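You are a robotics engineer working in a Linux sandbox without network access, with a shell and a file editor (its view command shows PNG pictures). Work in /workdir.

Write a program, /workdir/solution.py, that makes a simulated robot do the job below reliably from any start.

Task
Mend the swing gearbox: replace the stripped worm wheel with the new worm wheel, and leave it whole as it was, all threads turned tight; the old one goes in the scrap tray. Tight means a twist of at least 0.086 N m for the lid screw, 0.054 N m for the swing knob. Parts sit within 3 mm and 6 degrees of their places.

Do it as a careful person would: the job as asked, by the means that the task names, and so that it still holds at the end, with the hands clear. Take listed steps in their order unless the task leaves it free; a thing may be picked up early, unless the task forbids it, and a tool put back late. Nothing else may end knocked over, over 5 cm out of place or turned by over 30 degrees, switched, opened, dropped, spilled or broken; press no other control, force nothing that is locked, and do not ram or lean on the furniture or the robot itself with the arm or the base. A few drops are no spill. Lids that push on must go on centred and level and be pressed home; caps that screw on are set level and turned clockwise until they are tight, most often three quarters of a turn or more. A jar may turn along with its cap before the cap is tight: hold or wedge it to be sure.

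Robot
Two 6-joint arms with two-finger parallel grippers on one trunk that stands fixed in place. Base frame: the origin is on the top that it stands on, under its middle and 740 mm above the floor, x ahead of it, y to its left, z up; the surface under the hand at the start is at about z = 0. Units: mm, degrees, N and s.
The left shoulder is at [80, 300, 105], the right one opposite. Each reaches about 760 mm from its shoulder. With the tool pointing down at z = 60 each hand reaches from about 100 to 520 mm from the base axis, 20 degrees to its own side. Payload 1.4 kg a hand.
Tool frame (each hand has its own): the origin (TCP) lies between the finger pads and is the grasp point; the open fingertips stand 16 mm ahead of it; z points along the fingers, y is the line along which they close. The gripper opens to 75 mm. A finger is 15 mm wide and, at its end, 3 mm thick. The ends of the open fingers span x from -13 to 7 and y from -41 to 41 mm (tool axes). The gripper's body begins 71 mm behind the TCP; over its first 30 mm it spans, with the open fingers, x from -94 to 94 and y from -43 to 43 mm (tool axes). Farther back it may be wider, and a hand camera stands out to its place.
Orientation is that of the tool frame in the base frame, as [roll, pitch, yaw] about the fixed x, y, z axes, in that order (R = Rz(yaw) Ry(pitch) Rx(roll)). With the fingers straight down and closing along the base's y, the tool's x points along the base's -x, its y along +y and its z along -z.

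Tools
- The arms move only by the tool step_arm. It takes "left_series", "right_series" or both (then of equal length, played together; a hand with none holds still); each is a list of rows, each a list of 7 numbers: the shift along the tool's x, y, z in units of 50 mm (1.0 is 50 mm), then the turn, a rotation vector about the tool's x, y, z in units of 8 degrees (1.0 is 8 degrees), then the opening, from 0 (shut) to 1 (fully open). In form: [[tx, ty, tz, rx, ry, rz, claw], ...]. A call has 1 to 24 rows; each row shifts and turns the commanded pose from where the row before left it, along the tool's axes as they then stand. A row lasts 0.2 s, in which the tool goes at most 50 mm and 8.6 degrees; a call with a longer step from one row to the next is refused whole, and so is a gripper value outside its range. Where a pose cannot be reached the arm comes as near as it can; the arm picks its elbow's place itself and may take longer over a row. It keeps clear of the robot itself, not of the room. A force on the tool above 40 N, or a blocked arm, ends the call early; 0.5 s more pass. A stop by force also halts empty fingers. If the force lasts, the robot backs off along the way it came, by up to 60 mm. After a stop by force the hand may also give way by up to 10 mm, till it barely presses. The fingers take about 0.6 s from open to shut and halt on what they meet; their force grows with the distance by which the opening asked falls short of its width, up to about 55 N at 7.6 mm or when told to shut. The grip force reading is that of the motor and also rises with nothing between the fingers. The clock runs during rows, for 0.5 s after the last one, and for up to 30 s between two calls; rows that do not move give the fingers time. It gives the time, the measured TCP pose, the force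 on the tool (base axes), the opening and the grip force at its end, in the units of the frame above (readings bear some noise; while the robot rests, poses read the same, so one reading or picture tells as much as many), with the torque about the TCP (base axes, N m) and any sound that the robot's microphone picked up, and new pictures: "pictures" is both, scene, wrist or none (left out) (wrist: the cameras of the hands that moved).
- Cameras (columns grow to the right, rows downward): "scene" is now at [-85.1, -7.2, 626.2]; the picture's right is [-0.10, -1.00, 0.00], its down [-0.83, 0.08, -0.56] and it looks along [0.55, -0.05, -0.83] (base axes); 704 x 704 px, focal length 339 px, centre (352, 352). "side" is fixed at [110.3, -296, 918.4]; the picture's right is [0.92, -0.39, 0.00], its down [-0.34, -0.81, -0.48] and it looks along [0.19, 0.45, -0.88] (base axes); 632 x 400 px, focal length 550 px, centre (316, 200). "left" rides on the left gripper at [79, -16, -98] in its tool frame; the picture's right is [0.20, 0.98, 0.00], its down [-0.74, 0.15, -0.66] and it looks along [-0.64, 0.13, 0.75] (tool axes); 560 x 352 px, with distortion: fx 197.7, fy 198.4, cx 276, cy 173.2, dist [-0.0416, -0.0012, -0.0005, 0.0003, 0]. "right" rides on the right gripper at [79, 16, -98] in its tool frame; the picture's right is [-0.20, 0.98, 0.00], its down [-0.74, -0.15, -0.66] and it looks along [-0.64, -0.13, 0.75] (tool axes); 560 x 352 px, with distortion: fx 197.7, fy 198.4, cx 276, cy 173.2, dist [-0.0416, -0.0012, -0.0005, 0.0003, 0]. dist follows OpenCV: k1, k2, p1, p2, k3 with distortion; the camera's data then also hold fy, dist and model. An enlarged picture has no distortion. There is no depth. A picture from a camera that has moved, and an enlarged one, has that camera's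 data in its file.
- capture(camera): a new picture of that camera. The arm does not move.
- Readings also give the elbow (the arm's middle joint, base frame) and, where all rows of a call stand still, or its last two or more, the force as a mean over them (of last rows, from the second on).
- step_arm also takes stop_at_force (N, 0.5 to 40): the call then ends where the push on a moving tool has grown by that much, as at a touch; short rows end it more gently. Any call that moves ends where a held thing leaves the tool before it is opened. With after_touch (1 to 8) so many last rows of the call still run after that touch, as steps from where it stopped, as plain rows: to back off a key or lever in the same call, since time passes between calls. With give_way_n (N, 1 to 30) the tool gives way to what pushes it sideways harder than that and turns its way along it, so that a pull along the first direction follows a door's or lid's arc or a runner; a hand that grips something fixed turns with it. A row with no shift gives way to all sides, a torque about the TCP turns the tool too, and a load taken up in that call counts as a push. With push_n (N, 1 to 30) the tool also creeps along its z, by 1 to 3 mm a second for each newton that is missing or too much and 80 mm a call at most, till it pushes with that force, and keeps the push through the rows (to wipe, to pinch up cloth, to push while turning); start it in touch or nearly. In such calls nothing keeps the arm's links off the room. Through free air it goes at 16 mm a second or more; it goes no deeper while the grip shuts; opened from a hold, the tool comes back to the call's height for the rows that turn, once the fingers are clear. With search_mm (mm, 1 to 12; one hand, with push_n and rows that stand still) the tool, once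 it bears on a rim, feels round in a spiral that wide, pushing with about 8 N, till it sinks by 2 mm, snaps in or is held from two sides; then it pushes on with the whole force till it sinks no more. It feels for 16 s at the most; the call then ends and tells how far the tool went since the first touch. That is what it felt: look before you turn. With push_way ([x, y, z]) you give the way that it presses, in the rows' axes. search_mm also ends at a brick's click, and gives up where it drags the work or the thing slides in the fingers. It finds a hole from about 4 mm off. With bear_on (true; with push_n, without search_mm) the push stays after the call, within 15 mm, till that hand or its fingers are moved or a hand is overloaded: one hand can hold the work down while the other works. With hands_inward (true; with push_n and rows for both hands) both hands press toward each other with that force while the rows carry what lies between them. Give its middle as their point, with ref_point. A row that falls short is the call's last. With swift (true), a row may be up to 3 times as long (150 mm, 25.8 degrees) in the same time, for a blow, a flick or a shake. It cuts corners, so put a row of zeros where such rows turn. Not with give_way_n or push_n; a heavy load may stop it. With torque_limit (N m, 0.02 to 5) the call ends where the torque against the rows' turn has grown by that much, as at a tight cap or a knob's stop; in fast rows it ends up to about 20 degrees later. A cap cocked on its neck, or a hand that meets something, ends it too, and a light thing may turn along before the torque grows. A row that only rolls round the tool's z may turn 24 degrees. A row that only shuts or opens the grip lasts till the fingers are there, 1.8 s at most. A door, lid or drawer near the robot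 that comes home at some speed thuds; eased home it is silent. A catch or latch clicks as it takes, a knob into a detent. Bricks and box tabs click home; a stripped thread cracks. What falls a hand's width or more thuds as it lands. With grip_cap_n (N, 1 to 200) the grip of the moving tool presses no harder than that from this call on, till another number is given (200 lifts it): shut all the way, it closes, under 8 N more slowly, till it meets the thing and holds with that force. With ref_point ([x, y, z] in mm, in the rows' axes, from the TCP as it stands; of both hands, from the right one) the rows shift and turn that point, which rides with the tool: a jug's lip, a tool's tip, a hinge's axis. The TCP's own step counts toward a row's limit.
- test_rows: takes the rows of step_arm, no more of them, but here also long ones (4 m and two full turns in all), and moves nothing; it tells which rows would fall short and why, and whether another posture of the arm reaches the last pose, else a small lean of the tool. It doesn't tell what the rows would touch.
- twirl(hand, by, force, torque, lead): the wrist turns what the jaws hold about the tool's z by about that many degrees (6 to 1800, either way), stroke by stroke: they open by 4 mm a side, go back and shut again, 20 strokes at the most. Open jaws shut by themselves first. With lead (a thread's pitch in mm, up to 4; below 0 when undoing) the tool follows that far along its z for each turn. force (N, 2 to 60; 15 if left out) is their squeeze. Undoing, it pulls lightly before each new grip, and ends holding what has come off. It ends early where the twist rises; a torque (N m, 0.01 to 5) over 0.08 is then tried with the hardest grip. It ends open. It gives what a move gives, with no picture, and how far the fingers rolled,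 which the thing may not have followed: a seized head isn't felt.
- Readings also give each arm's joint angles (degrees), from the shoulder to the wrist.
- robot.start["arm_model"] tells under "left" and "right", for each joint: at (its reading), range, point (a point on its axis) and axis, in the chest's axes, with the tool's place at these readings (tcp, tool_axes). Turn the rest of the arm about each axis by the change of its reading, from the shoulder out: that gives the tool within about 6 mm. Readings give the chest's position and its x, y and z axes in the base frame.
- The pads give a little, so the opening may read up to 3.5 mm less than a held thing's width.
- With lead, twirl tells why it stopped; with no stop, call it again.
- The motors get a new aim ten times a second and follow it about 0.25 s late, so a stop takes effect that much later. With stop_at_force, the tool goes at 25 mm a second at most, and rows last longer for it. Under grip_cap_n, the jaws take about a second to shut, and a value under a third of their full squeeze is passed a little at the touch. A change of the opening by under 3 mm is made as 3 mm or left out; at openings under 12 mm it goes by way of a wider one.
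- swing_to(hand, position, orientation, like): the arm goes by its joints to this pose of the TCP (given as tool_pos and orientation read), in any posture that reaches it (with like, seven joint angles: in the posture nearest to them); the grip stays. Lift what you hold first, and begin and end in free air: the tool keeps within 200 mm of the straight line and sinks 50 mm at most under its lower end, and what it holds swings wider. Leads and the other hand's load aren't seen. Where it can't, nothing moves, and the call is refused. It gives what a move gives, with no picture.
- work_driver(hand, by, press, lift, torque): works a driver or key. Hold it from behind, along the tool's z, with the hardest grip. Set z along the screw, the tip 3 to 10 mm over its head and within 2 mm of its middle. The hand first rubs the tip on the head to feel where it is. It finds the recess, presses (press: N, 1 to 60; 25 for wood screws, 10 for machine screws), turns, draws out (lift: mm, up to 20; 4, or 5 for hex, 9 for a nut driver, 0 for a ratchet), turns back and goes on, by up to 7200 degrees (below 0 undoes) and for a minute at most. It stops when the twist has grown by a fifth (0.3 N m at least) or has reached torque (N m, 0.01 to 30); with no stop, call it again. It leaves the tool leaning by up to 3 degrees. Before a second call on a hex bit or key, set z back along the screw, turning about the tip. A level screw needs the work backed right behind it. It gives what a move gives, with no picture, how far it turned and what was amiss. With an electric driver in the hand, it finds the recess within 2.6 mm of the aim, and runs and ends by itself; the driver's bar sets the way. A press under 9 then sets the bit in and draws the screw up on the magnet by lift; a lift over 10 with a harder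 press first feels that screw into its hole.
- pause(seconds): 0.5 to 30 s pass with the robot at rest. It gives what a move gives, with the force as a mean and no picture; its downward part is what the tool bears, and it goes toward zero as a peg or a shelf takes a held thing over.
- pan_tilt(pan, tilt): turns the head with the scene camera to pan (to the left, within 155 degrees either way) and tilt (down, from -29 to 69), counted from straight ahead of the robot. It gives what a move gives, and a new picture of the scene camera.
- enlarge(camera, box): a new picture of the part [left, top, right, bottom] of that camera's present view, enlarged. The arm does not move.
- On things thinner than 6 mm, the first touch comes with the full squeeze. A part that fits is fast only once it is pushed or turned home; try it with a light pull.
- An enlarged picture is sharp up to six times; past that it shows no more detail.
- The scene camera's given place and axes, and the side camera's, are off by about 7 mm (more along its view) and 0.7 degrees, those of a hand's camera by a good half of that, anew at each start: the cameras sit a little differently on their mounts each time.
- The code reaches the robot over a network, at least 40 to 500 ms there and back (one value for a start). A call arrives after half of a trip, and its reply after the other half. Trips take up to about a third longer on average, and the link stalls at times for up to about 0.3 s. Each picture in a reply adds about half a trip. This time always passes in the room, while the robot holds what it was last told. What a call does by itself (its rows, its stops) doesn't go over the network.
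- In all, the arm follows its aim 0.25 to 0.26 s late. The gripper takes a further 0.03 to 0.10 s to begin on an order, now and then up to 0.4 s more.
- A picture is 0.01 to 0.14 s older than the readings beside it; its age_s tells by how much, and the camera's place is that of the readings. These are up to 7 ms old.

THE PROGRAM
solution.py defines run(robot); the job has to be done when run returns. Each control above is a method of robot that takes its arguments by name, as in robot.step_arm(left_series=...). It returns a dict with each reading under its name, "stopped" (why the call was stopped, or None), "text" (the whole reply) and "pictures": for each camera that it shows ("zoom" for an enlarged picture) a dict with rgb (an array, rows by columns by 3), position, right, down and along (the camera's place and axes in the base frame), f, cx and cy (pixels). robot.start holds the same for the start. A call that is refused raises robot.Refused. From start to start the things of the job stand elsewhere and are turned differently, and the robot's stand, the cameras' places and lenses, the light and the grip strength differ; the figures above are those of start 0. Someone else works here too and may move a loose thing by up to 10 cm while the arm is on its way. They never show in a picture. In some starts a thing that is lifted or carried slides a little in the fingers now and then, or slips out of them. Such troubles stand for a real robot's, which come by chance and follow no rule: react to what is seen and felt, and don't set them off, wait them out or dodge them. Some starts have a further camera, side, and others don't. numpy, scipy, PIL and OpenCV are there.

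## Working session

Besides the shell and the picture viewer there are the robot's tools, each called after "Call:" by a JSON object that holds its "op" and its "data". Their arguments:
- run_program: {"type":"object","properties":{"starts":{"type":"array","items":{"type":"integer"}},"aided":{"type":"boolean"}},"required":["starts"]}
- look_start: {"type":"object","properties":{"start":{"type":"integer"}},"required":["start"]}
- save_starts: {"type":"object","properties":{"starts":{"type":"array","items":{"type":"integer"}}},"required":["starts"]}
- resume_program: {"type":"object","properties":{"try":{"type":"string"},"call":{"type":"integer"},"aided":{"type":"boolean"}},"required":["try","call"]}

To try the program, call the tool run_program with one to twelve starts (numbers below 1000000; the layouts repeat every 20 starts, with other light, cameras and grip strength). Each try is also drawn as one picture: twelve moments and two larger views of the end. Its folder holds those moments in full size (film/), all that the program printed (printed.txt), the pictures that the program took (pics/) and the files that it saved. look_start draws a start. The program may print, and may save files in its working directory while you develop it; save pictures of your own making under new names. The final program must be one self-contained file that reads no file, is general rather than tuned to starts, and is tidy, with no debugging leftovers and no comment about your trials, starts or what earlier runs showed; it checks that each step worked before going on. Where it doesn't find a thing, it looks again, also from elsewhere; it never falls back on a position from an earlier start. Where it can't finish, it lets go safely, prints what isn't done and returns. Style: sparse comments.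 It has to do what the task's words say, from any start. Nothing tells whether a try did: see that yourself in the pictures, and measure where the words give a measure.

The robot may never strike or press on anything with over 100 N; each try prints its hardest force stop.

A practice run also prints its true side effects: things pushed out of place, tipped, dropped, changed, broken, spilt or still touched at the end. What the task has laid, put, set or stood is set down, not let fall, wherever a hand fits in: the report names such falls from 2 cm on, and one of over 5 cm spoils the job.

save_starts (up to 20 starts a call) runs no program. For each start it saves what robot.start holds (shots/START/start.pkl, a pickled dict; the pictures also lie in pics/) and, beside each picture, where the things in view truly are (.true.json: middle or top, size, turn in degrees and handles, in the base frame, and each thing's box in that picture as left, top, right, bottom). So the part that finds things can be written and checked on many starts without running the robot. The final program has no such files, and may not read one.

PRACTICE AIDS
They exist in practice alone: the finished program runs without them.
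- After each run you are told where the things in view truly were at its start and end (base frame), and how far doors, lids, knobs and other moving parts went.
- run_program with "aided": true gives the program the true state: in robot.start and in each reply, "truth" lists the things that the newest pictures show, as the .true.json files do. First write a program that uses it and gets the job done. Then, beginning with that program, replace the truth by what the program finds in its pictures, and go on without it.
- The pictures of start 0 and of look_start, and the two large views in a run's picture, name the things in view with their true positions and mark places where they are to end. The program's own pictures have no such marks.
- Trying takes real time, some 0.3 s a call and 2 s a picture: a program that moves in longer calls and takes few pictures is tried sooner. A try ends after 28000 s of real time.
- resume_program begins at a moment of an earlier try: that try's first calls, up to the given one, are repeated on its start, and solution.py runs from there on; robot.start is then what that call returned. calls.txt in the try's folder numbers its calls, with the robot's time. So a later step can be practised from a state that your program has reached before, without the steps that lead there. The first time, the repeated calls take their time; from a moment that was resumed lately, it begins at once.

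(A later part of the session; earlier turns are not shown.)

```bash
cd /workdir && wc -l *.py && cat job.py
```

```text
   344 arm.py
   251 arm_v1.py
    48 bundle.py
    64 dev.py
    39 devlog.py
    37 ex.py
   545 job.py
    34 kin.py
    13 lay.py
    16 lib0.py
    37 lib1.py
   144 models.py
    14 mont.py
    17 plot.py
    11 solution.py
    85 survey.py
    13 t1.py
    38 t10.py
    30 t11.py
    31 t12.py
    10 t13.py
    11 t14.py
    38 t15.py
    11 t16.py
    11 t17.py
     9 t18.py
    16 t19.py
     8 t2.py
    17 t20.py
    16 t21.py
     9 t3.py
    20 t4.py
    20 t5.py
     4 t6.py
    14 t7.py
    53 t8.py
    33 t9.py
   299 vis.py
  2410 total
from survey import *
from devlog import err, mark  # dev


class Part:
    """A thing of the job: its looks, how it is gripped, and where it stands in the board's frame."""

    def __init__(self, name, shape, colour, half, width=0.0, grip=(0, 0, 0), force=25.0):
        self.name, self.shape, self.colour, self.half = name, shape, colour, vec(*half)
        self.width, self.grip, self.force = width, vec(*grip), force
        self.opening = min(width + 18, OPEN)
        self.round = half[0] == half[1]
        self.pose, self.seated, self.risen = None, False, 0.0

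    def corners(self, T, margin=0.0):
        if self.round:
            return cube(apply(T, self.half[2] * UP), 0.8 * self.half + margin * vec(1, 1, 0))
        return apply(T, cube(self.half[2] * UP, self.half + margin * vec(1, 1, 0)))


class Threaded(Part):
    """A part that is turned: thread pitch and length in mm, and the twist that counts as tight."""

    def __init__(self, *looks, pitch, length, torque):
        super().__init__(*looks)
        self.pitch, self.length, self.torque = pitch, length, torque
        self.strokes = int(np.ceil(2 * length / pitch))


def yaw_of(T):
    return np.degrees(np.arctan2(T[1, 0] - T[0, 1], T[0, 0] + T[1, 1]))


def tilt_of(T):
    return np.degrees(np.arccos(np.clip(T[2, 2], -1, 1)))


class Cell:
    """The two hands, the head, and what is known of the things on the board."""

    def __init__(self, robot):
        self.robot, self.head = robot, Head(robot)
        self.knob = Threaded("swing knob", knob(), "black", (11.2, 11.2, 13), 21.8, (0, 0, 29), 20,
                             pitch=0.95, length=6.0, torque=0.11)
        self.screw = Threaded("lid screw", screw(), None, (8.4, 8.4, 7.8), 15.7, (0, 0, 20), 40,
                              pitch=0.8, length=3.4, torque=0.15)
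        self.lid = Part("lid", lid(), "slate", (52, 28, 10), 55.5, (-6, 0, 21), 30)
        self.old = Part("stripped worm wheel", wheel(), "wood", (16, 16, 10.4), 17.3, (0, 0, 27))
        self.new = Part("new worm wheel", wheel(), "white", (16, 16, 10.4), 17.3, (0, 0, 27))
        self.tray = Part("scrap tray", tray(), "red", (50, 37.5, 11))
        self.parts = [self.knob, self.screw, self.lid, self.old, self.new, self.tray]
        self.box = np.eye(4)
        self.hands, self.hand, self.held, self.grasp = {}, None, None, None

    def seat(self, part):
        if part is self.lid:
            return self.box @ frame(LID_SEAT * UP, spin(90))
        if part is self.screw:
            return self.box @ frame((*POST, SCREW_SEAT + part.risen))
        return self.box @ frame((*SPINDLE, (KNOB_SEAT if part is self.knob else WHEEL_SEAT) + part.risen))

    def things(self, *but):
        return [(p.shape, p.pose) for p in self.parts if p.pose is not None and p not in but]

    def obstacles(self, *but):
        return bench().among(self.things(*but) + [(housing(), self.box)])

    # Looking

    def begin(self):
        if not self.head.find_board(self.robot.start["pictures"]["scene"]):
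            raise Trouble("the board isn't in sight")
        self.hands = {side: Hand(self.robot, side, self.head.board) for side in ("right", "left")}
        for part in (self.knob, self.screw, self.lid, self.old):
            part.pose, part.seated = self.seat(part), True
        for part in (self.tray, self.new):
            self.spot(part)

    def spot(self, part):
        """Find a loose thing with the head's camera."""
        part.pose = None
        view = self.head.zoom(cube((25, 0, 12), (200, 370, 0)))
        for p, patch in patches(view, part.colour, BOARD_TOP + 1.3 * part.half[2], part.half[1], self.obstacles()):
            near = self.head.zoom(cube(p, part.half + 20))
            near.covers = self.things()
            yaws = [0] if part.round else patch[2] + 90 + vec(-6, 0, 6)
            T = slide(near, part.shape, [frame((*p[:2], BOARD_TOP), spin(a)) for a in yaws], 12, 1.5)[0]
            T, share, _ = fit(near, part.shape, T, (3, 3, 0.3, 0.3, 0.3, 0.1 if part.round else 4))
            log('spot', part.name, pr(T), share, err(part, T))
            keep(near, part.shape, T, 'spot ' + part.name)  # dev
            if share > 0.55:
                part.pose = T
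                return
        raise Trouble("the %s isn't in sight" % part.name)

    def sight(self):
        """Measure the hand's true pose."""
        view = self.hand.picture()
        before = self.hand.pose  # dev
        seen = self.hand.fix(view, self.things()) or self.hand.fix(view, self.things(), wide=True)
        log('  fix', self.hand.share, gap(self.hand.pose, before)[:3], pr(self.hand.pose))
        return seen

    def find(self, part, T, reach):
        """Pose of an upright part near T, and the share of its outline that shows there."""
        view = self.hand.close_up(part.corners(T, reach + 2))
        view.covers += self.things(part, self.lid if part is self.screw else None)
        step = 3.5 * np.linalg.norm(view.pose[:3, 3] - T[:3, 3]) / view.f[0]
        T = slide(view, part.shape, [T], reach, step)[0]
        T, share, _ = fit(view, part.shape, T, (1.5, 1.5, 0.3, 0.3, 0.3, 0.1 if part.round else 2))
        log('  find', part.name, pr(T), share, err(part, T))
        keep(view, part.shape, T, part.name)  # dev
        return T, share

    def look(self, part, reach=3.0):
        """Measure where a standing thing is, with the hand's camera."""
        if part.seated:
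            return self.look_at_box()
        T, share = self.find(part, part.pose, reach)
        part.pose = T if share > 0.5 else None
        if part.pose is None:
            raise Trouble("the %s isn't where it was" % part.name)

    def box_view(self):
        view = self.hand.close_up(cube(40 * UP, (30, 54, 12)))
        view.covers += self.things(self.lid)
        closed = self.lid.seated and self.held is not self.lid
        return (view, self.lid.shape, self.seat(self.lid)) if closed else (view, housing(), self.box)

    def look_at_box(self):
        """The gearbox has some play in its frame."""
        view, shape, T = self.box_view()
        S, share, _ = fit(view, shape, T, (0.8, 0.8, 0.2, 0.2, 0.2, 0.7), reach=8)
        log('  boxpose', share, pr(S), err(self.lid, S) if shape is self.lid.shape else '')
        keep(view, shape, S, 'boxpose')  # dev
        if share > 0.45:
            S = S @ inv(T) @ self.box
            self.box = frame(S[:3, 3] * (1, 1, 0), spin(yaw_of(S)))
            for part in self.parts:
                if part.seated and part is not self.held:
                    part.pose = self.seat(part)

    def box_rests(self, lift):
        """Whether the gearbox stayed in its frame while the held part rose by lift."""
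        view, shape, T = self.box_view()
        low = fit(view, shape, T, (0.5, 0.5, 0.1, 0.1, 0.1, 0.5), reach=4)
        high = fit(view, shape, raised(T, lift), (0.7, 0.7, 0.7, 1, 1, 0.5), reach=8)
        log('  rests', lift, low[1], high[1], err('housing'))
        keep(view, shape, low[0], 'rests')  # dev
        return low[1] > (high[1] if shape is self.lid.shape else 0.6 if self.held is self.lid else max(high[1], 0.5))

    def check_grasp(self):
        """See how the held part sits in the fingers."""
        hand, part = self.hand, self.held
        hand.settle()
        if abs(hand.width - part.width) > 2.5:
            raise Trouble("the %s has left the fingers" % part.name)
        T = hand.pose @ self.grasp
        view = hand.close_up(part.corners(T, 5))
        view.covers = view.covers[:1]
        fits = []
        for dz in (0, -2, -4):
            S = slide(view, part.shape, [raised(T, dz)], 4, 0.4)[0]
            S, share, _ = fit(view, part.shape, S, (1, 1, 0.7, *((1.5, 1.5, 0.1) if part.round else (0.3, 2, 0.5))))
            fits.append((share - 0.015 * np.linalg.norm(gap(S, T)[:3]), S))
        share, S = max(fits, key=lambda f: f[0])
        G = inv(hand.pose) @ S
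        log('  grasp', part.name, np.array([f[0] for f in fits]), gap(G, self.grasp)[:3], np.degrees(gap(G, self.grasp)[3:]), G[:3, 3], err(part, S))
        keep(view, part.shape, S, 'held ' + part.name)  # dev
        if share > 0.45:
            self.set_grasp(G)
            hand.off_centre = float(np.clip(G[1, 3], -1.2, 1.2))

    # Moving

    def stretch(self, side, *poses):
        far = [np.linalg.norm(T[:2, 3] - self.hands[side].base[:2]) for T in poses]
        return max(max(far), 570 - min(far))

    def hand_for(self, *poses, liked="right"):
        return min(self.hands, key=lambda side: max(self.stretch(side, *poses), 410) - (side == liked))

    def rest(self):
        hand = self.hand
        if hand is not None:
            self.travel(inv(hand.board) @ down((260, 340 if hand.side == "left" else -340, 150), 0))

    def use(self, side):
        if self.hand is not self.hands[side]:
            self.rest()
        hand = self.hand = self.hands[side]
        for p in ((-20, 150, 140), (-50, 110, 160), (20, 180, 130), (-30, 60, 170)):
            if hand.ready:
                return
            p = vec(*p) * (1, 1 if side == "left" else -1, 1)
            hand.go(raised(hand.pose, max(0, p[2] - hand.pose[2, 3])), down(p, hand.bearing(p)))
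            hand.ready = hand.calibrate() and hand.fix(hand.picture(), self.things(), wide=True)
            log('ready', side, hand.ready, pr(hand.pose), getattr(hand, 'share', None))
        if not hand.ready:
            raise Trouble("the %s hand's camera doesn't recognise the board" % side)

    def travel(self, goal, opening=None):
        """Go to goal over everything that stands on the board."""
        hand, start = self.hand, self.hand.pose
        hang = 16 if self.held is None else self.grasp[2, 3]
        top = hang + max([SPINDLE_TOP + 5] + [p.pose[2, 3] + 2 * p.half[2] for p in self.parts if p.pose is not None]) + 8
        if start[2, 3] < top - 2:
            hand.go(raised(start, top - start[2, 3]), step=12)
        hand.go(*[raised(goal, top - goal[2, 3])] * int(goal[2, 3] < top - 2), goal, opening=opening)

    def align(self, goal, tolerance, rise=10.0):
        hand = self.hand
        for n in range(7):
            hand.stroke(goal, rise)
            self.sight()
            miss = gap(goal, hand.pose)
            log('  align', miss[:3], np.degrees(miss[3:]))
            if np.linalg.norm(miss[:2]) < tolerance * (1 + n / 6) and abs(miss[2]) < 2:
                return

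    # Gripping

    def grip_pose(self, part, yaw, T=None):
        T = part.pose if T is None else T
        return down(apply(T, part.grip), yaw) @ frame((0, -self.hand.off_centre, 0))

    def best_yaw(self, part, T):
        hand, room = self.hand, self.obstacles(part)
        mid = hand.bearing(T[:3, 3])
        if part is self.lid:
            return yaw_of(T) + 180 * (hand.side == "left")

        def cost(roll):
            goal = self.grip_pose(part, mid + roll, T)
            lean = sum(np.linalg.norm(gap(S, hand.predict(hand.joints_for(S)))[3:]) for S in (goal, raised(goal, 35)))
            tight = max(0, 7 - room.distance(apply(goal, finger_points(part.opening))).min())
            return tight + np.degrees(lean) + abs(roll) / 90
        return mid + min(np.arange(-90, 91, 15), key=cost)

    def take(self, part, yaw=None):
        """Grip a standing part."""
        hand = self.hand
        yaw = self.best_yaw(part, part.pose) if yaw is None else yaw
        self.travel(raised(self.grip_pose(part, yaw), 32), part.opening)
        hand.anchor()
        self.sight()
        self.look(part, 8)
        for n in range(4):
            if not part.round:
                yaw += wrap(2 * (yaw_of(part.pose) - yaw)) / 2
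            hand.stroke(self.grip_pose(part, yaw), 15)
            self.sight()
            if n == 0 and not part.seated:
                self.look(part)
            miss = gap(self.grip_pose(part, yaw), hand.pose)
            log('  take', miss[:3], np.degrees(miss[3:]))
            if np.linalg.norm(miss[:2]) < 1.3 + 0.3 * n and abs(miss[2]) < 1.6:
                break
        self.clasp(part)

    def clasp(self, part, force=None):
        hand = self.hand
        hand.shut(force or part.force)
        log('  clasp', part.name, hand.width, hand.reply[hand.side + '_finger_force'], pr(hand.pose))
        if abs(hand.width - part.width) > 2.5:
            hand.release(part.opening)
            raise Trouble("the grip missed the " + part.name)
        T = inv(hand.pose) @ part.pose
        R = rot((0, np.arctan2(-T[0, 2], -T[2, 2]), 0)) @ FLIP @ spin(180 * (not part.round and T[0, 0] > 0))
        self.held, part.pose = part, None
        self.set_grasp(frame((T[0, 3], hand.off_centre, T[2, 3]), R))

    def set_grasp(self, G):
        self.grasp = G
        self.hand.load = [(self.held.shape, G)]

    @property
    def carried(self):
        return self.hand.pose @ self.grasp

    def let_go(self):
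        part, T = self.held, self.carried
        part.pose, self.held = self.seat(part) if part.seated else frame(T[:3, 3], spin(yaw_of(T))), None
        self.hand.release(part.opening)

    def free_spot(self, part):
        """A pose on the board, clear of everything and in easy reach."""
        hand, room = self.hand, self.obstacles(part)
        half = part.half + (8, 8 if part.round else 25, 0)
        rim = [(a, b, 5) for a in np.linspace(-1, 1, 5) * half[0] for b in np.linspace(-1, 1, 5) * half[1]]
        X = np.array([(x, y, BOARD_TOP) for x in range(-50, 141, 10) for y in range(-220, 221, 10)])
        turned = wrap(yaw_of(self.carried) - hand.split(hand.pose)[3])
        poses = [frame(p, spin(hand.bearing(p) + turned + roll)) for p in X for roll in ((0,) if part.round else (-45, 0, 45))]
        points = np.array([apply(T, rim) for T in poses])
        X = points.mean(1)[:, :2]
        clear = room.distance(points).min(1)
        inside = np.minimum(vec(120, 250) - np.abs(points[..., :2] - (45, 0)), 0).min((1, 2))
        reach = np.linalg.norm(X - hand.base[:2], axis=1)
        cost = np.maximum(0, 30 - clear) - 3 * inside + np.maximum(0, np.abs(reach - 300) - 60) / 3 + np.linalg.norm(X, axis=1) / 20
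        T = poses[cost.argmin()]
        log('free spot', pr(T), cost.min(), clear[cost.argmin()], reach[cost.argmin()])
        return frame(T[:3, 3], spin(self.best_yaw(part, T))) if part.round else T

    def put(self, T):
        """Set the held part down at T."""
        hand, part = self.hand, self.held
        self.travel(raised(T @ inv(self.grasp), 25))
        hand.anchor()
        self.sight()
        self.check_grasp()
        goal = T @ inv(self.grasp)
        hand.stroke(raised(goal, 5), 10)
        self.sight()
        hand.sink(raised(hand.pose, goal[2, 3] - hand.pose[2, 3] - 3.5))
        log('  put', pr(self.carried))
        self.let_go()
        part.pose[2, 3] = T[2, 3]
        hand.go(raised(hand.pose, 32), step=10)
        self.sight()
        self.look(part, 5)

    def draw_out(self, *lifts):
        """Lift the held part straight out of its seat, and see that the gearbox stays behind."""
        hand, start = self.hand, self.hand.pose
        for dz in lifts:
            hand.lift(raised(start, dz))
            self.sight()
            if not self.box_rests(hand.pose[2, 3] - start[2, 3]):
                hand.go(raised(start, -2), step=2)
                raise Trouble("the %s doesn't come off the gearbox" % self.held.name)
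        self.held.seated = False

    def over_seat(self, yaw, z):
        """Tool pose that has the held part over its seat, with its foot at height z."""
        return frame((*self.seat(self.held)[:2, 3], z), spin(yaw)) @ inv(self.grasp)

    def thread_on(self, yaw, mouth, depth, tolerance):
        """Lower the held part over the spindle, whose tip it meets with its foot at height mouth."""
        hand = self.hand
        self.travel(self.over_seat(yaw, mouth + 20))
        hand.anchor()
        for aside in ((0, 0), (0, 0), (1.3, 0), (-1.3, 0), (0, 1.2), (0, -1.2)):
            self.sight()
            self.look_at_box()
            self.check_grasp()
            aside = frame((*aside, 0))
            self.align(self.over_seat(yaw, mouth + 4) @ aside, tolerance)
            hand.sink(self.over_seat(yaw, mouth - depth - 2) @ aside, 2)
            log('  thread on', pr(self.carried), err(self.held, self.carried))
            if self.carried[2, 3] < mouth - depth + 2:
                return
            hand.go(self.over_seat(yaw, mouth + 20), step=4)
        raise Trouble("the %s doesn't go over the spindle" % self.held.name)

    # Threads

    def turn(self, by, dz=0.0, **options):
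        """Turn the held part about its upright axis."""
        hand, C = self.hand, frame(self.carried[:3, 3] * (1, 1, 0))
        T, n = hand.pose, int(np.ceil(abs(by) / 7.6))
        return hand.follow([C @ frame(dz * t * UP, spin(by * t)) @ inv(C) @ T for t in np.arange(1, n + 1) / n], **options)

    def grip_thread(self, part, roll, force=None):
        """Take a new grip on a part that sits on its thread, with the wrist rolled so far."""
        yaw = self.hand.bearing(self.seat(part)[:3, 3]) + roll
        if self.held is not part:
            return self.take(part, yaw)
        self.let_go()
        goal = self.grip_pose(part, yaw)
        self.hand.go(raised(goal, 8))
        self.hand.stroke(goal, 6)
        self.clasp(part, force)

    def loosen(self, part):
        """Undo a thread. One that was put back at its very start comes free only after a turn inward."""
        strokes = int(np.ceil(2 * (part.length - part.risen) / part.pitch)) + 1
        if part.risen == part.length:
            self.grip_thread(part, -30)
            self.turn(-50, -1)
            self.turn(160, -0.5)
            strokes = 4
        for n in range(strokes):
            self.grip_thread(part, -90, 32)
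            rise = min(part.pitch / 2, part.length - part.risen)
            self.turn(180, rise)
            part.risen = min(part.risen + part.pitch / 2, part.length)
            log('  undo', n, pr(self.carried), self.hand.reply[self.hand.side + '_ft_torque'])

    def tighten(self, part):
        """Turn a thread home by half turns, till the twist rises twice in a row."""
        hand, firm = self.hand, 0
        for n in range(part.strokes + 10):
            if n or self.held is not part:
                self.grip_thread(part, 90, part.force + 4 * max(0, n - part.strokes - 1))
            stopped = self.turn(-180, -part.pitch / 2 - 0.5, torque_limit=part.torque)
            turned = hand.bearing(self.carried[:3, 3]) + 90 - hand.split(hand.pose)[3]
            part.risen = max(0.0, part.risen - part.pitch * turned / 360)
            log('  tighten', n, stopped, turned, part.risen, pr(self.carried), hand.reply[hand.side + '_ft_torque'], err(part, self.seat(part), True))
            firm = firm + 1 if stopped and (not firm or turned < 70) else int(stopped)
            if firm == 2:
                break
        self.let_go()
        hand.go(raised(hand.pose, 25), step=8)
        if firm < 2:
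            raise Trouble("the %s doesn't come tight" % part.name)
        part.risen = 0.0
        self.sight()
        self.look_at_box()
        T, share = self.find(part, self.seat(part), 5)
        log('  tight', gap(T, self.seat(part))[:3], share)

    # The job's steps; each may be called again after a mishap

    def fetch(self, part, goal, liked="right"):
        """Take a part with a hand that also reaches goal."""
        if self.held is part:
            return
        if part.pose is None:
            self.rest()
            self.spot(part)
        self.use(self.hand_for(part.pose, goal, liked=liked))
        self.take(part)

    def knob_off(self):
        if self.knob.seated:
            self.use(self.hand_for(self.box))
            self.loosen(self.knob)
            self.draw_out(8, 20)
        if self.held is self.knob:
            self.put(self.free_spot(self.knob))

    def lid_off(self):
        if self.lid.seated:
            self.loosen(self.screw)
            self.let_go()
            self.take(self.lid)
            self.screw.pose, self.screw.seated = None, False
            try:
                self.draw_out(44)
            except Trouble:
                self.screw.pose, self.screw.seated = self.seat(self.screw), True
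                raise
        if self.held is self.lid:
            self.put(self.free_spot(self.lid))

    def old_out(self):
        old, tray = self.old, self.tray
        if tray.pose is None:
            self.rest()
            self.spot(tray)
        self.fetch(old, tray.pose, self.hand.side)
        if old.seated:
            self.draw_out(9, 50)
        yaw = self.best_yaw(old, raised(tray.pose, 4))
        self.travel(frame((*tray.pose[:2, 3], 70), spin(yaw)) @ inv(self.grasp))
        self.sight()
        self.look(tray, 10)
        self.put(frame((*tray.pose[:2, 3], BOARD_TOP + 4), spin(yaw)))

    def new_in(self):
        new = self.new
        self.fetch(new, self.box, self.hand.side)
        hand = self.hand
        yaw = hand.bearing(self.seat(new)[:3, 3])
        self.thread_on(yaw, SPINDLE_TOP, 7, 0.9)
        new.seated = True
        hand.sink(self.over_seat(yaw, WHEEL_SEAT - 5))
        log('  home', pr(self.carried), err(new, self.carried))
        self.let_go()
        hand.go(raised(hand.pose, 40), step=8)
        self.sight()
        self.look_at_box()
        T, share = self.find(new, self.seat(new), 5)
        log('  seated', gap(T, self.seat(new))[:3], share)

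    def screw_in_lid(self):
        """Where the screw's head shows on the held lid."""
        self.hand.load = []
        T, share = self.find(self.screw, self.carried @ frame((POST[1], 0, 20.2)), 5)
        self.set_grasp(self.grasp)
        return apply(inv(self.carried), T[:3, 3]), share

    def lid_on(self):
        lid, screw = self.lid, self.screw
        self.fetch(lid, self.box)
        hand, yaw = self.hand, yaw_of(self.seat(lid))
        self.travel(self.over_seat(yaw, 84))
        hand.anchor()
        self.sight()
        self.look_at_box()
        self.check_grasp()
        self.align(self.over_seat(yaw, 55), 1.3)
        for _ in range(5):
            self.check_grasp()
            before = self.screw_in_lid()
            self.align(self.over_seat(yaw, 45), 0.5)
            hand.sink(self.over_seat(yaw, 36), 2)
            after = self.screw_in_lid()
            log('  lid', pr(self.carried), before, after, err(screw, self.carried @ frame((POST[1], 0, 20.2))))
            if np.linalg.norm(after[0] - before[0]) < 1.5 and self.carried[2, 3] < 39:
                break
            hand.lift(self.over_seat(yaw, 55))
            self.sight()
        else:
            raise Trouble("the lid's screw doesn't find its hole")
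        hand.sink(self.over_seat(yaw, LID_SEAT - 4), 2)
        log('  home', pr(self.carried), err(lid, self.carried))
        lid.seated = screw.seated = True
        self.let_go()
        screw.pose = self.seat(screw)

    def screw_tight(self):
        self.tighten(self.screw)

    def knob_on(self):
        knob = self.knob
        if not knob.seated:
            self.fetch(knob, self.box)
            self.thread_on(self.hand.bearing(self.seat(knob)[:3, 3]) + 90, SPINDLE_TOP, 5.5, 0.6)
            knob.seated = True
        self.tighten(knob)

    def recover(self):
        hand, part = self.hand, self.held
        if part is not None and abs(hand.width - part.width) > 2.5:
            self.held, hand.load = None, []
            part.pose = self.seat(part) if part.seated else None
        elif part is not None and part.seated:
            self.let_go()

    def mend(self, first=0):
        steps = [self.knob_off, self.lid_off, self.old_out, self.new_in, self.lid_on, self.screw_tight, self.knob_on]
        for step in steps[first:]:
            mark(step.__name__, self)  # dev
            for attempt in range(3):
                try:
                    step()
                    break
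                except Trouble as trouble:
                    log('TROUBLE', step.__name__, trouble)
                    mark('trouble', self)  # dev
                    self.recover()
            else:
                raise Trouble("gave up")
        self.rest()
```

```bash
cd /workdir && cat arm.py
```

```text
from models import *
from devlog import log, pr, keep

JOINTS = [0, 1, 3, 4, 5, 6]
OPEN = 75.0
FLIP = np.diag([-1.0, 1, -1])


class Trouble(Exception):
    """A step went wrong in a way that a new look may mend."""


def wrap(deg):
    return (deg + 180) % 360 - 180


def spin(deg):
    return rot(np.radians(deg) * UP)


def down(p, yaw, pitch=0.0):
    """Tool pose at p with the fingers down, pitched about their closing line."""
    return frame(p, spin(yaw) @ FLIP @ rot(vec(0, np.radians(pitch), 0)))


def raised(T, dz):
    return frame(dz * UP) @ T


def gap(A, B):
    """Shift and turn that lead from pose B to pose A."""
    return np.r_[A[:3, 3] - B[:3, 3], rotvec(A[:3, :3] @ B[:3, :3].T)]


def between(A, B, t):
    d = gap(B, A) * t
    return frame(A[:3, 3] + d[:3], rot(d[3:]) @ A[:3, :3])


class Chain:
    """Kinematics of one arm, as its motors read it."""

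    def __init__(self, start, side):
        m, chest = start["arm_model"][side], vec(*start["chest position"])
        self.at = np.radians(m["at"])[JOINTS]
        self.limits = np.radians(np.array(m["range"])[JOINTS] + [2.0, -2.0])
        self.limits[2, 0] += np.radians(10)
        self.points = np.array(m["point"])[JOINTS] + chest
        self.axes = unit(np.array(m["axis"])[JOINTS])
        self.tool = frame(chest + m["tcp"], Rotation.from_matrix(np.transpose(m["tool_axes"])).as_matrix())

    def pose(self, q, jacobian=False):
        T, axes, points = np.eye(4), [], []
        for R, a, p in zip(rot(self.axes * (q - self.at)[:, None]), self.axes, self.points):
            axes.append(T[:3, :3] @ a)
            points.append(apply(T, p))
            T = T @ frame(p - R @ p, R)
        T = T @ self.tool
        if jacobian:
            return T, np.vstack([np.cross(axes, T[:3, 3] - np.array(points)).T, np.transpose(axes)])
        return T

    def solve(self, goal, q, bounded=True):
        """Joint angles for a pose; at a joint's end the place is kept and the tool leans."""
        q = np.array(q, float)
        lo, hi = self.limits.T if bounded else (-9.0, 9.0)
        q = np.clip(q, lo, hi)
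        w = vec(1, 1, 1, 20, 20, 20)
        for _ in range(40):
            T, J = self.pose(q, True)
            A, e = np.vstack([J * w[:, None], 1.5 * np.eye(6)]), np.r_[gap(goal, T) * w, np.zeros(6)]
            d = np.linalg.solve(A.T @ A, A.T @ e)
            if ((q + d < lo) | (q + d > hi)).any():
                d = lsq_linear(A, e, (lo - q, hi - q), method="bvls").x
            q = q + d * min(1, 0.25 / max(np.abs(d).max(), 1e-9))
            if np.abs(d).max() < 2e-5:
                break
        return q


class Hand:
    """One arm, steered in the board's frame by what its camera sees.

    A Kalman filter holds how the true pose departs from the readings: joint offsets,
    joint play, and a shift and tilt of the arm's foot."""

    PLAY = np.radians([0.2, 0.15, 0.15, 0.15, 0.15, 0.2])
    BACKLASH = np.radians([0.17, 0.03, 0.02, 0.09, 0.06, 0.04])
    SLACK = np.radians([0.35, 0.9, 0.7, 0.44, 0.58, 0.65]) + BACKLASH
    SAG = np.radians([0, -0.12, -0.08, -0.08, 0, 0])

    def __init__(self, robot, side, board):
        self.robot, self.side, self.board = robot, side, board
        self.chain = Chain(robot.start, side)
        self.foot = frame(self.chain.points[0])
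        self.error = np.zeros(17)
        self.cov = np.diag(np.r_[np.radians([1, 1.2, 1.2, 2.5, 2.5, 2.5]), self.PLAY, 10, 10, 4, np.radians([0.4, 0.8])] ** 2)
        self.lag = self.SAG + self.SLACK * [-1, 1, 1, -1, -1, -1]
        self.way, self.motors, self.command = np.zeros(6), None, None
        self.load, self.off_centre = [], 0.0
        self.note(robot.start)
        self.command = self.read
        self.opening = OPEN
        self.fixed_at = self.q
        self.lens = View(robot.start["pictures"][side])
        self.mount = self.told_mount = inv(self.read) @ self.lens.told
        self.ready = False

    def note(self, reply):
        s = self.side
        self.reply, self.settled = reply, False
        self.read = frame(reply[s + "_tool_pos"], Rotation.from_euler("xyz", reply[s + "_orientation"], degrees=True).as_matrix())
        motors = self.chain.solve(self.read, np.radians(reply[s + "_joint angles"])[JOINTS], False)
        if self.command is not None:
            pull = (self.chain.solve(self.command, motors, False) - motors - self.SAG) / self.SLACK
            self.way = np.where(np.abs(motors - self.motors) > 0.002, np.clip(4 * pull, -1, 1), self.way)
        self.motors, self.q = motors, motors - self.BACKLASH * self.way
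        self.width = reply[s + "_width"]
        return reply

    def stand(self, error):
        return inv(self.board) @ self.foot @ twist(np.r_[error[12:], 0]) @ inv(self.foot)

    def predict(self, q, error=None):
        e = self.error if error is None else error
        return self.stand(e) @ self.chain.pose(q + e[:6] + e[6:12])

    @property
    def pose(self):
        return self.predict(self.q)

    def joints_for(self, goal, seed=None):
        """Motor angles that truly bring the tool to goal."""
        offset = self.error[:6] + self.error[6:12]
        seed = self.q if seed is None else seed
        ideal = self.chain.solve(inv(self.stand(self.error)) @ goal, seed + offset, False) - offset
        lo, hi = self.chain.limits.T
        if ((ideal > lo) & (ideal < hi)).all():
            return ideal
        q = np.clip(ideal, lo, hi)
        for _ in range(3):
            now, d = self.chain.pose(q), gap(self.board @ goal, self.board @ self.predict(q))
            q = self.chain.solve(frame(now[:3, 3] + d[:3], rot(d[3:]) @ now[:3, :3]), q)
        return q

    def learn(self, seen, spread):
        """Take in a measured tool pose with its covariance."""
        kept = np.ones(17)
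        kept[6:12] = np.exp(-np.abs(self.q - self.fixed_at).max() / 0.1 - 0.2)
        self.fixed_at = self.q
        self.error *= kept
        self.cov *= np.outer(kept, kept)
        self.cov[6:12, 6:12] += np.diag(self.PLAY ** 2 * (1 - kept[6] ** 2))
        self.cov[12:14, 12:14] += 0.03 * np.eye(2)
        prior = self.error.copy()
        h = np.r_[np.full(12, 1e-4), 0.01, 0.01, 0.01, 1e-4, 1e-4]
        for _ in range(2):
            now = self.pose
            H = np.column_stack([gap(self.predict(self.q, self.error + h * e), now) / (h @ e) for e in np.eye(17)])
            K = self.cov @ H.T @ np.linalg.inv(H @ self.cov @ H.T + spread)
            self.error = prior + K @ (gap(seen, now) + H @ (self.error - prior))
        self.cov = self.cov - K @ H @ self.cov

    def rows_through(self, poses, opening):
        rows = []
        for T in poses:
            d = inv(self.command) @ T
            n = int(max(1, np.ceil(np.linalg.norm(d[:3, 3]) / 48), np.ceil(np.degrees(np.linalg.norm(rotvec(d[:3, :3]))) / 8.3)))
            start = self.command
            for i in range(1, n + 1):
                step = between(start, T, i / n)
                d = inv(self.command) @ step
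                rows.append([float(v) for v in (*d[:3, 3] / 50, *np.degrees(rotvec(d[:3, :3])) / 8, opening / OPEN)])
                self.command = step
        return rows

    def send(self, poses, opening=None, **options):
        """Play commanded poses, a row each. True if a torque limit ended them."""
        self.opening = self.opening if opening is None else float(np.clip(opening, 0, OPEN))
        return self.play(self.rows_through(poses, self.opening), **options)

    def play(self, rows, **options):
        for i in range(0, len(rows), 24):
            reply = self.note(self.robot.step_arm(**{self.side + "_series": rows[i:i + 24]}, **options))
            if reply["stopped"]:
                self.command = self.read
                if "torque_limit" in options and "torque" in reply["stopped"]:
                    return True
                raise Trouble("the %s arm was stopped (%s)" % (self.side, reply["stopped"]))
        return False

    def settle(self):
        """The joints creep on for a moment after a move."""
        if not self.settled:
            self.note(self.robot.pause(seconds=0.8))
            self.settled = True

    def anchor(self):
        """Steps are relative and their small errors add up; this sets the commanded pose anew."""
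        T = self.aim(self.q + self.SAG)
        try:
            reply = self.robot.swing_to(hand=self.side, position=T[:3, 3].tolist(), like=self.reply[self.side + "_joint angles"],
                                        orientation=Rotation.from_matrix(T[:3, :3]).as_euler("xyz", degrees=True).tolist())
        except self.robot.Refused:
            log('anchor refused')
            return
        self.command = T
        self.note(reply)

    def aim(self, q):
        return self.chain.pose(np.clip(q, *self.chain.limits.T))

    @property
    def base(self):
        return (inv(self.board) @ self.foot)[:3, 3]

    def bearing(self, p):
        """Yaw at which the wrist's roll is in the middle of its range."""
        d = p - self.base
        return np.degrees(np.arctan2(d[1], d[0]))

    def split(self, T):
        """Place, yaw and lean of a tool pose."""
        R, mid = T[:3, :3] @ FLIP, self.bearing(T[:3, 3])
        yaw = mid + wrap(np.degrees(np.arctan2(R[1, 0] - R[0, 1], R[0, 0] + R[1, 1])) - mid)
        return np.r_[T[:3, 3], yaw, np.degrees(rotvec(R @ spin(-yaw)))[:2]]

    def trace(self, poses):
        path = [self.q]
        for T in poses:
            path.append(self.joints_for(T, path[-1]))
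        return path[1:]

    def line(self, A, B, step):
        a, b = self.split(A), self.split(B)
        n = int(max(1, np.ceil(np.linalg.norm((b - a)[:3]) / step), np.ceil(np.linalg.norm((b - a)[3:]) / 7.9)))
        return [frame(c[:3], rot(np.radians([*c[4:], 0])) @ spin(c[3]) @ FLIP) for c in np.linspace(a, b, n + 1)[1:]]

    def follow(self, poses, opening=None, **options):
        """Pass through true poses, with each joint's aim ahead of it by its friction."""
        path = np.array([self.q] + self.trace(poses))
        way = np.clip(np.diff(path, axis=0) / np.radians(0.1), -1, 1)
        return self.send([self.aim(q) for q in path[1:] + self.SAG + self.SLACK * way], opening, **options)

    def go(self, *goals, step=25.0, **options):
        stops = [self.pose, *goals]
        return self.follow([T for A, B in zip(stops, goals) for T in self.line(A, B, step)], **options)

    def stroke(self, goal, rise=15.0, opening=None):
        """Come down on goal so that friction holds each joint back by the same amount every time."""
        top = raised(goal, rise)
        q = self.joints_for(top)
        back = self.joints_for(raised(top, 6), q) + np.radians([1.2, -2.6, 0, 0, 1.8, 2.0])
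        if self.pose[2, 3] < top[2, 3] - 3:
            self.go(top, step=8, opening=opening)
        path = [back, back, (back + q) / 2, q] + self.trace(self.line(top, goal, 5.0))
        self.send([self.aim(q + self.lag) for q in path + path[-1:]], opening)
        self.settle()
        if self.pose[2, 3] < goal[2, 3] + 3 or not self.load:
            self.lag += 0.7 * (self.chain.solve(self.command, self.q, False) - self.q - self.lag)

    def sink(self, goal, step=3.0):
        """Carry a stroke on downward."""
        self.send([self.aim(q + self.lag) for q in self.trace(self.line(self.pose, goal, step))])
        self.settle()

    def lift(self, goal):
        """Go straight up to goal; friction makes the first move fall short."""
        self.go(goal, step=2.5)
        self.settle()
        short = goal[2, 3] - self.pose[2, 3]
        if short > 1:
            self.go(raised(goal, min(short, 4)), step=2.5)

    def shut(self, force):
        """Grip, with the joints' aims set where the arm stands."""
        rows = self.rows_through([self.aim(self.q + self.SAG)], self.opening)
        self.opening = 0.0
        return self.play(rows + self.rows_through([self.command], 0.0), grip_cap_n=force)

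    def release(self, opening):
        self.load = []
        self.send([self.command], opening)
        self.anchor()

    def picture(self, box=None):
        self.settle()
        if box is None:
            view = View(self.robot.capture(camera=self.side)["pictures"][self.side])
        else:
            view = View(self.robot.enlarge(camera=self.side, box=box)["pictures"]["zoom"])
        return self.place(view)

    def close_up(self, X):
        self.settle()
        self.lens.pose = self.pose @ self.mount
        return self.picture(zoom_box(self.lens, X))

    def place(self, view):
        """Put a picture where the hand's camera now is thought to be."""
        tool = self.pose
        view.pose = tool @ self.mount @ inv(self.read @ self.told_mount) @ view.told
        view.covers = [(gripper(self.width), tool)] + [(shape, tool @ T) for shape, T in self.load]
        return view

    def fix(self, view, things, wide=False):
        """Measure the true pose against the board; False if the board wasn't recognised."""
        scene, here = bench().among(things), np.eye(4)
        share = 0.0
        if not wide:
            found, share, cov = fit(view, scene, here, (2, 2, 2, 0.6, 0.6, 0.6), reach=5)
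        if share < 0.72:
            marks = landmarks().among(things)
            S = sweep(view, marks, here, 30 if wide else 12, (-6, -3, 0, 3, 6) if wide else (0,))
            S = fit(view, marks, S, (12, 12, 12, 4, 4, 4), reach=16, rounds=4)[0]
            other = fit(view, scene, S, (3, 3, 3, 1, 1, 1), reach=4)
            if other[1] > share + 0.03:
                found, share, cov = other
        self.share = share  # dev
        if share < 0.58:
            return False
        tool = inv(found) @ self.pose
        A = np.eye(6)
        A[:3, 3:] = np.cross(np.eye(3), tool[:3, 3]).T
        self.learn(tool, A @ cov @ A.T + np.diag(vec(0.05, 0.05, 0.05, 3e-4, 3e-4, 3e-4) ** 2))
        self.place(view)
        return True

    def calibrate(self):
        """Find where the camera sits by the outline of the fingers."""
        seen = []
        for opening in (50, OPEN):
            self.send([self.command] * 4, opening)
            view = self.picture([176, 105, 376, 231])
            view.pose, view.covers = inv(self.read) @ view.told, []
            seen.append((view, finger_outline(self.width)))
        T = frame(apply(sweep(*seen[-1], np.eye(4), 42, blur=3.0), 10 * UP) - 10 * UP)
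        T = fit(*seen[-1], T, (4, 3, 4, 0.2, 0.2, 0.2), reach=16, rounds=4)[0]
        fits = [fit(*pair, T, (2, 2, 2, 0.1, 0.1, 0.1), reach=4) for pair in seen]
        log('calib', [(f[0][:3, 3], round(f[1], 2)) for f in fits])
        if min(f[1] for f in fits) < 0.6:
            return False
        self.mount = inv(between(fits[0][0], fits[1][0], 0.5)) @ self.told_mount
        return True
```

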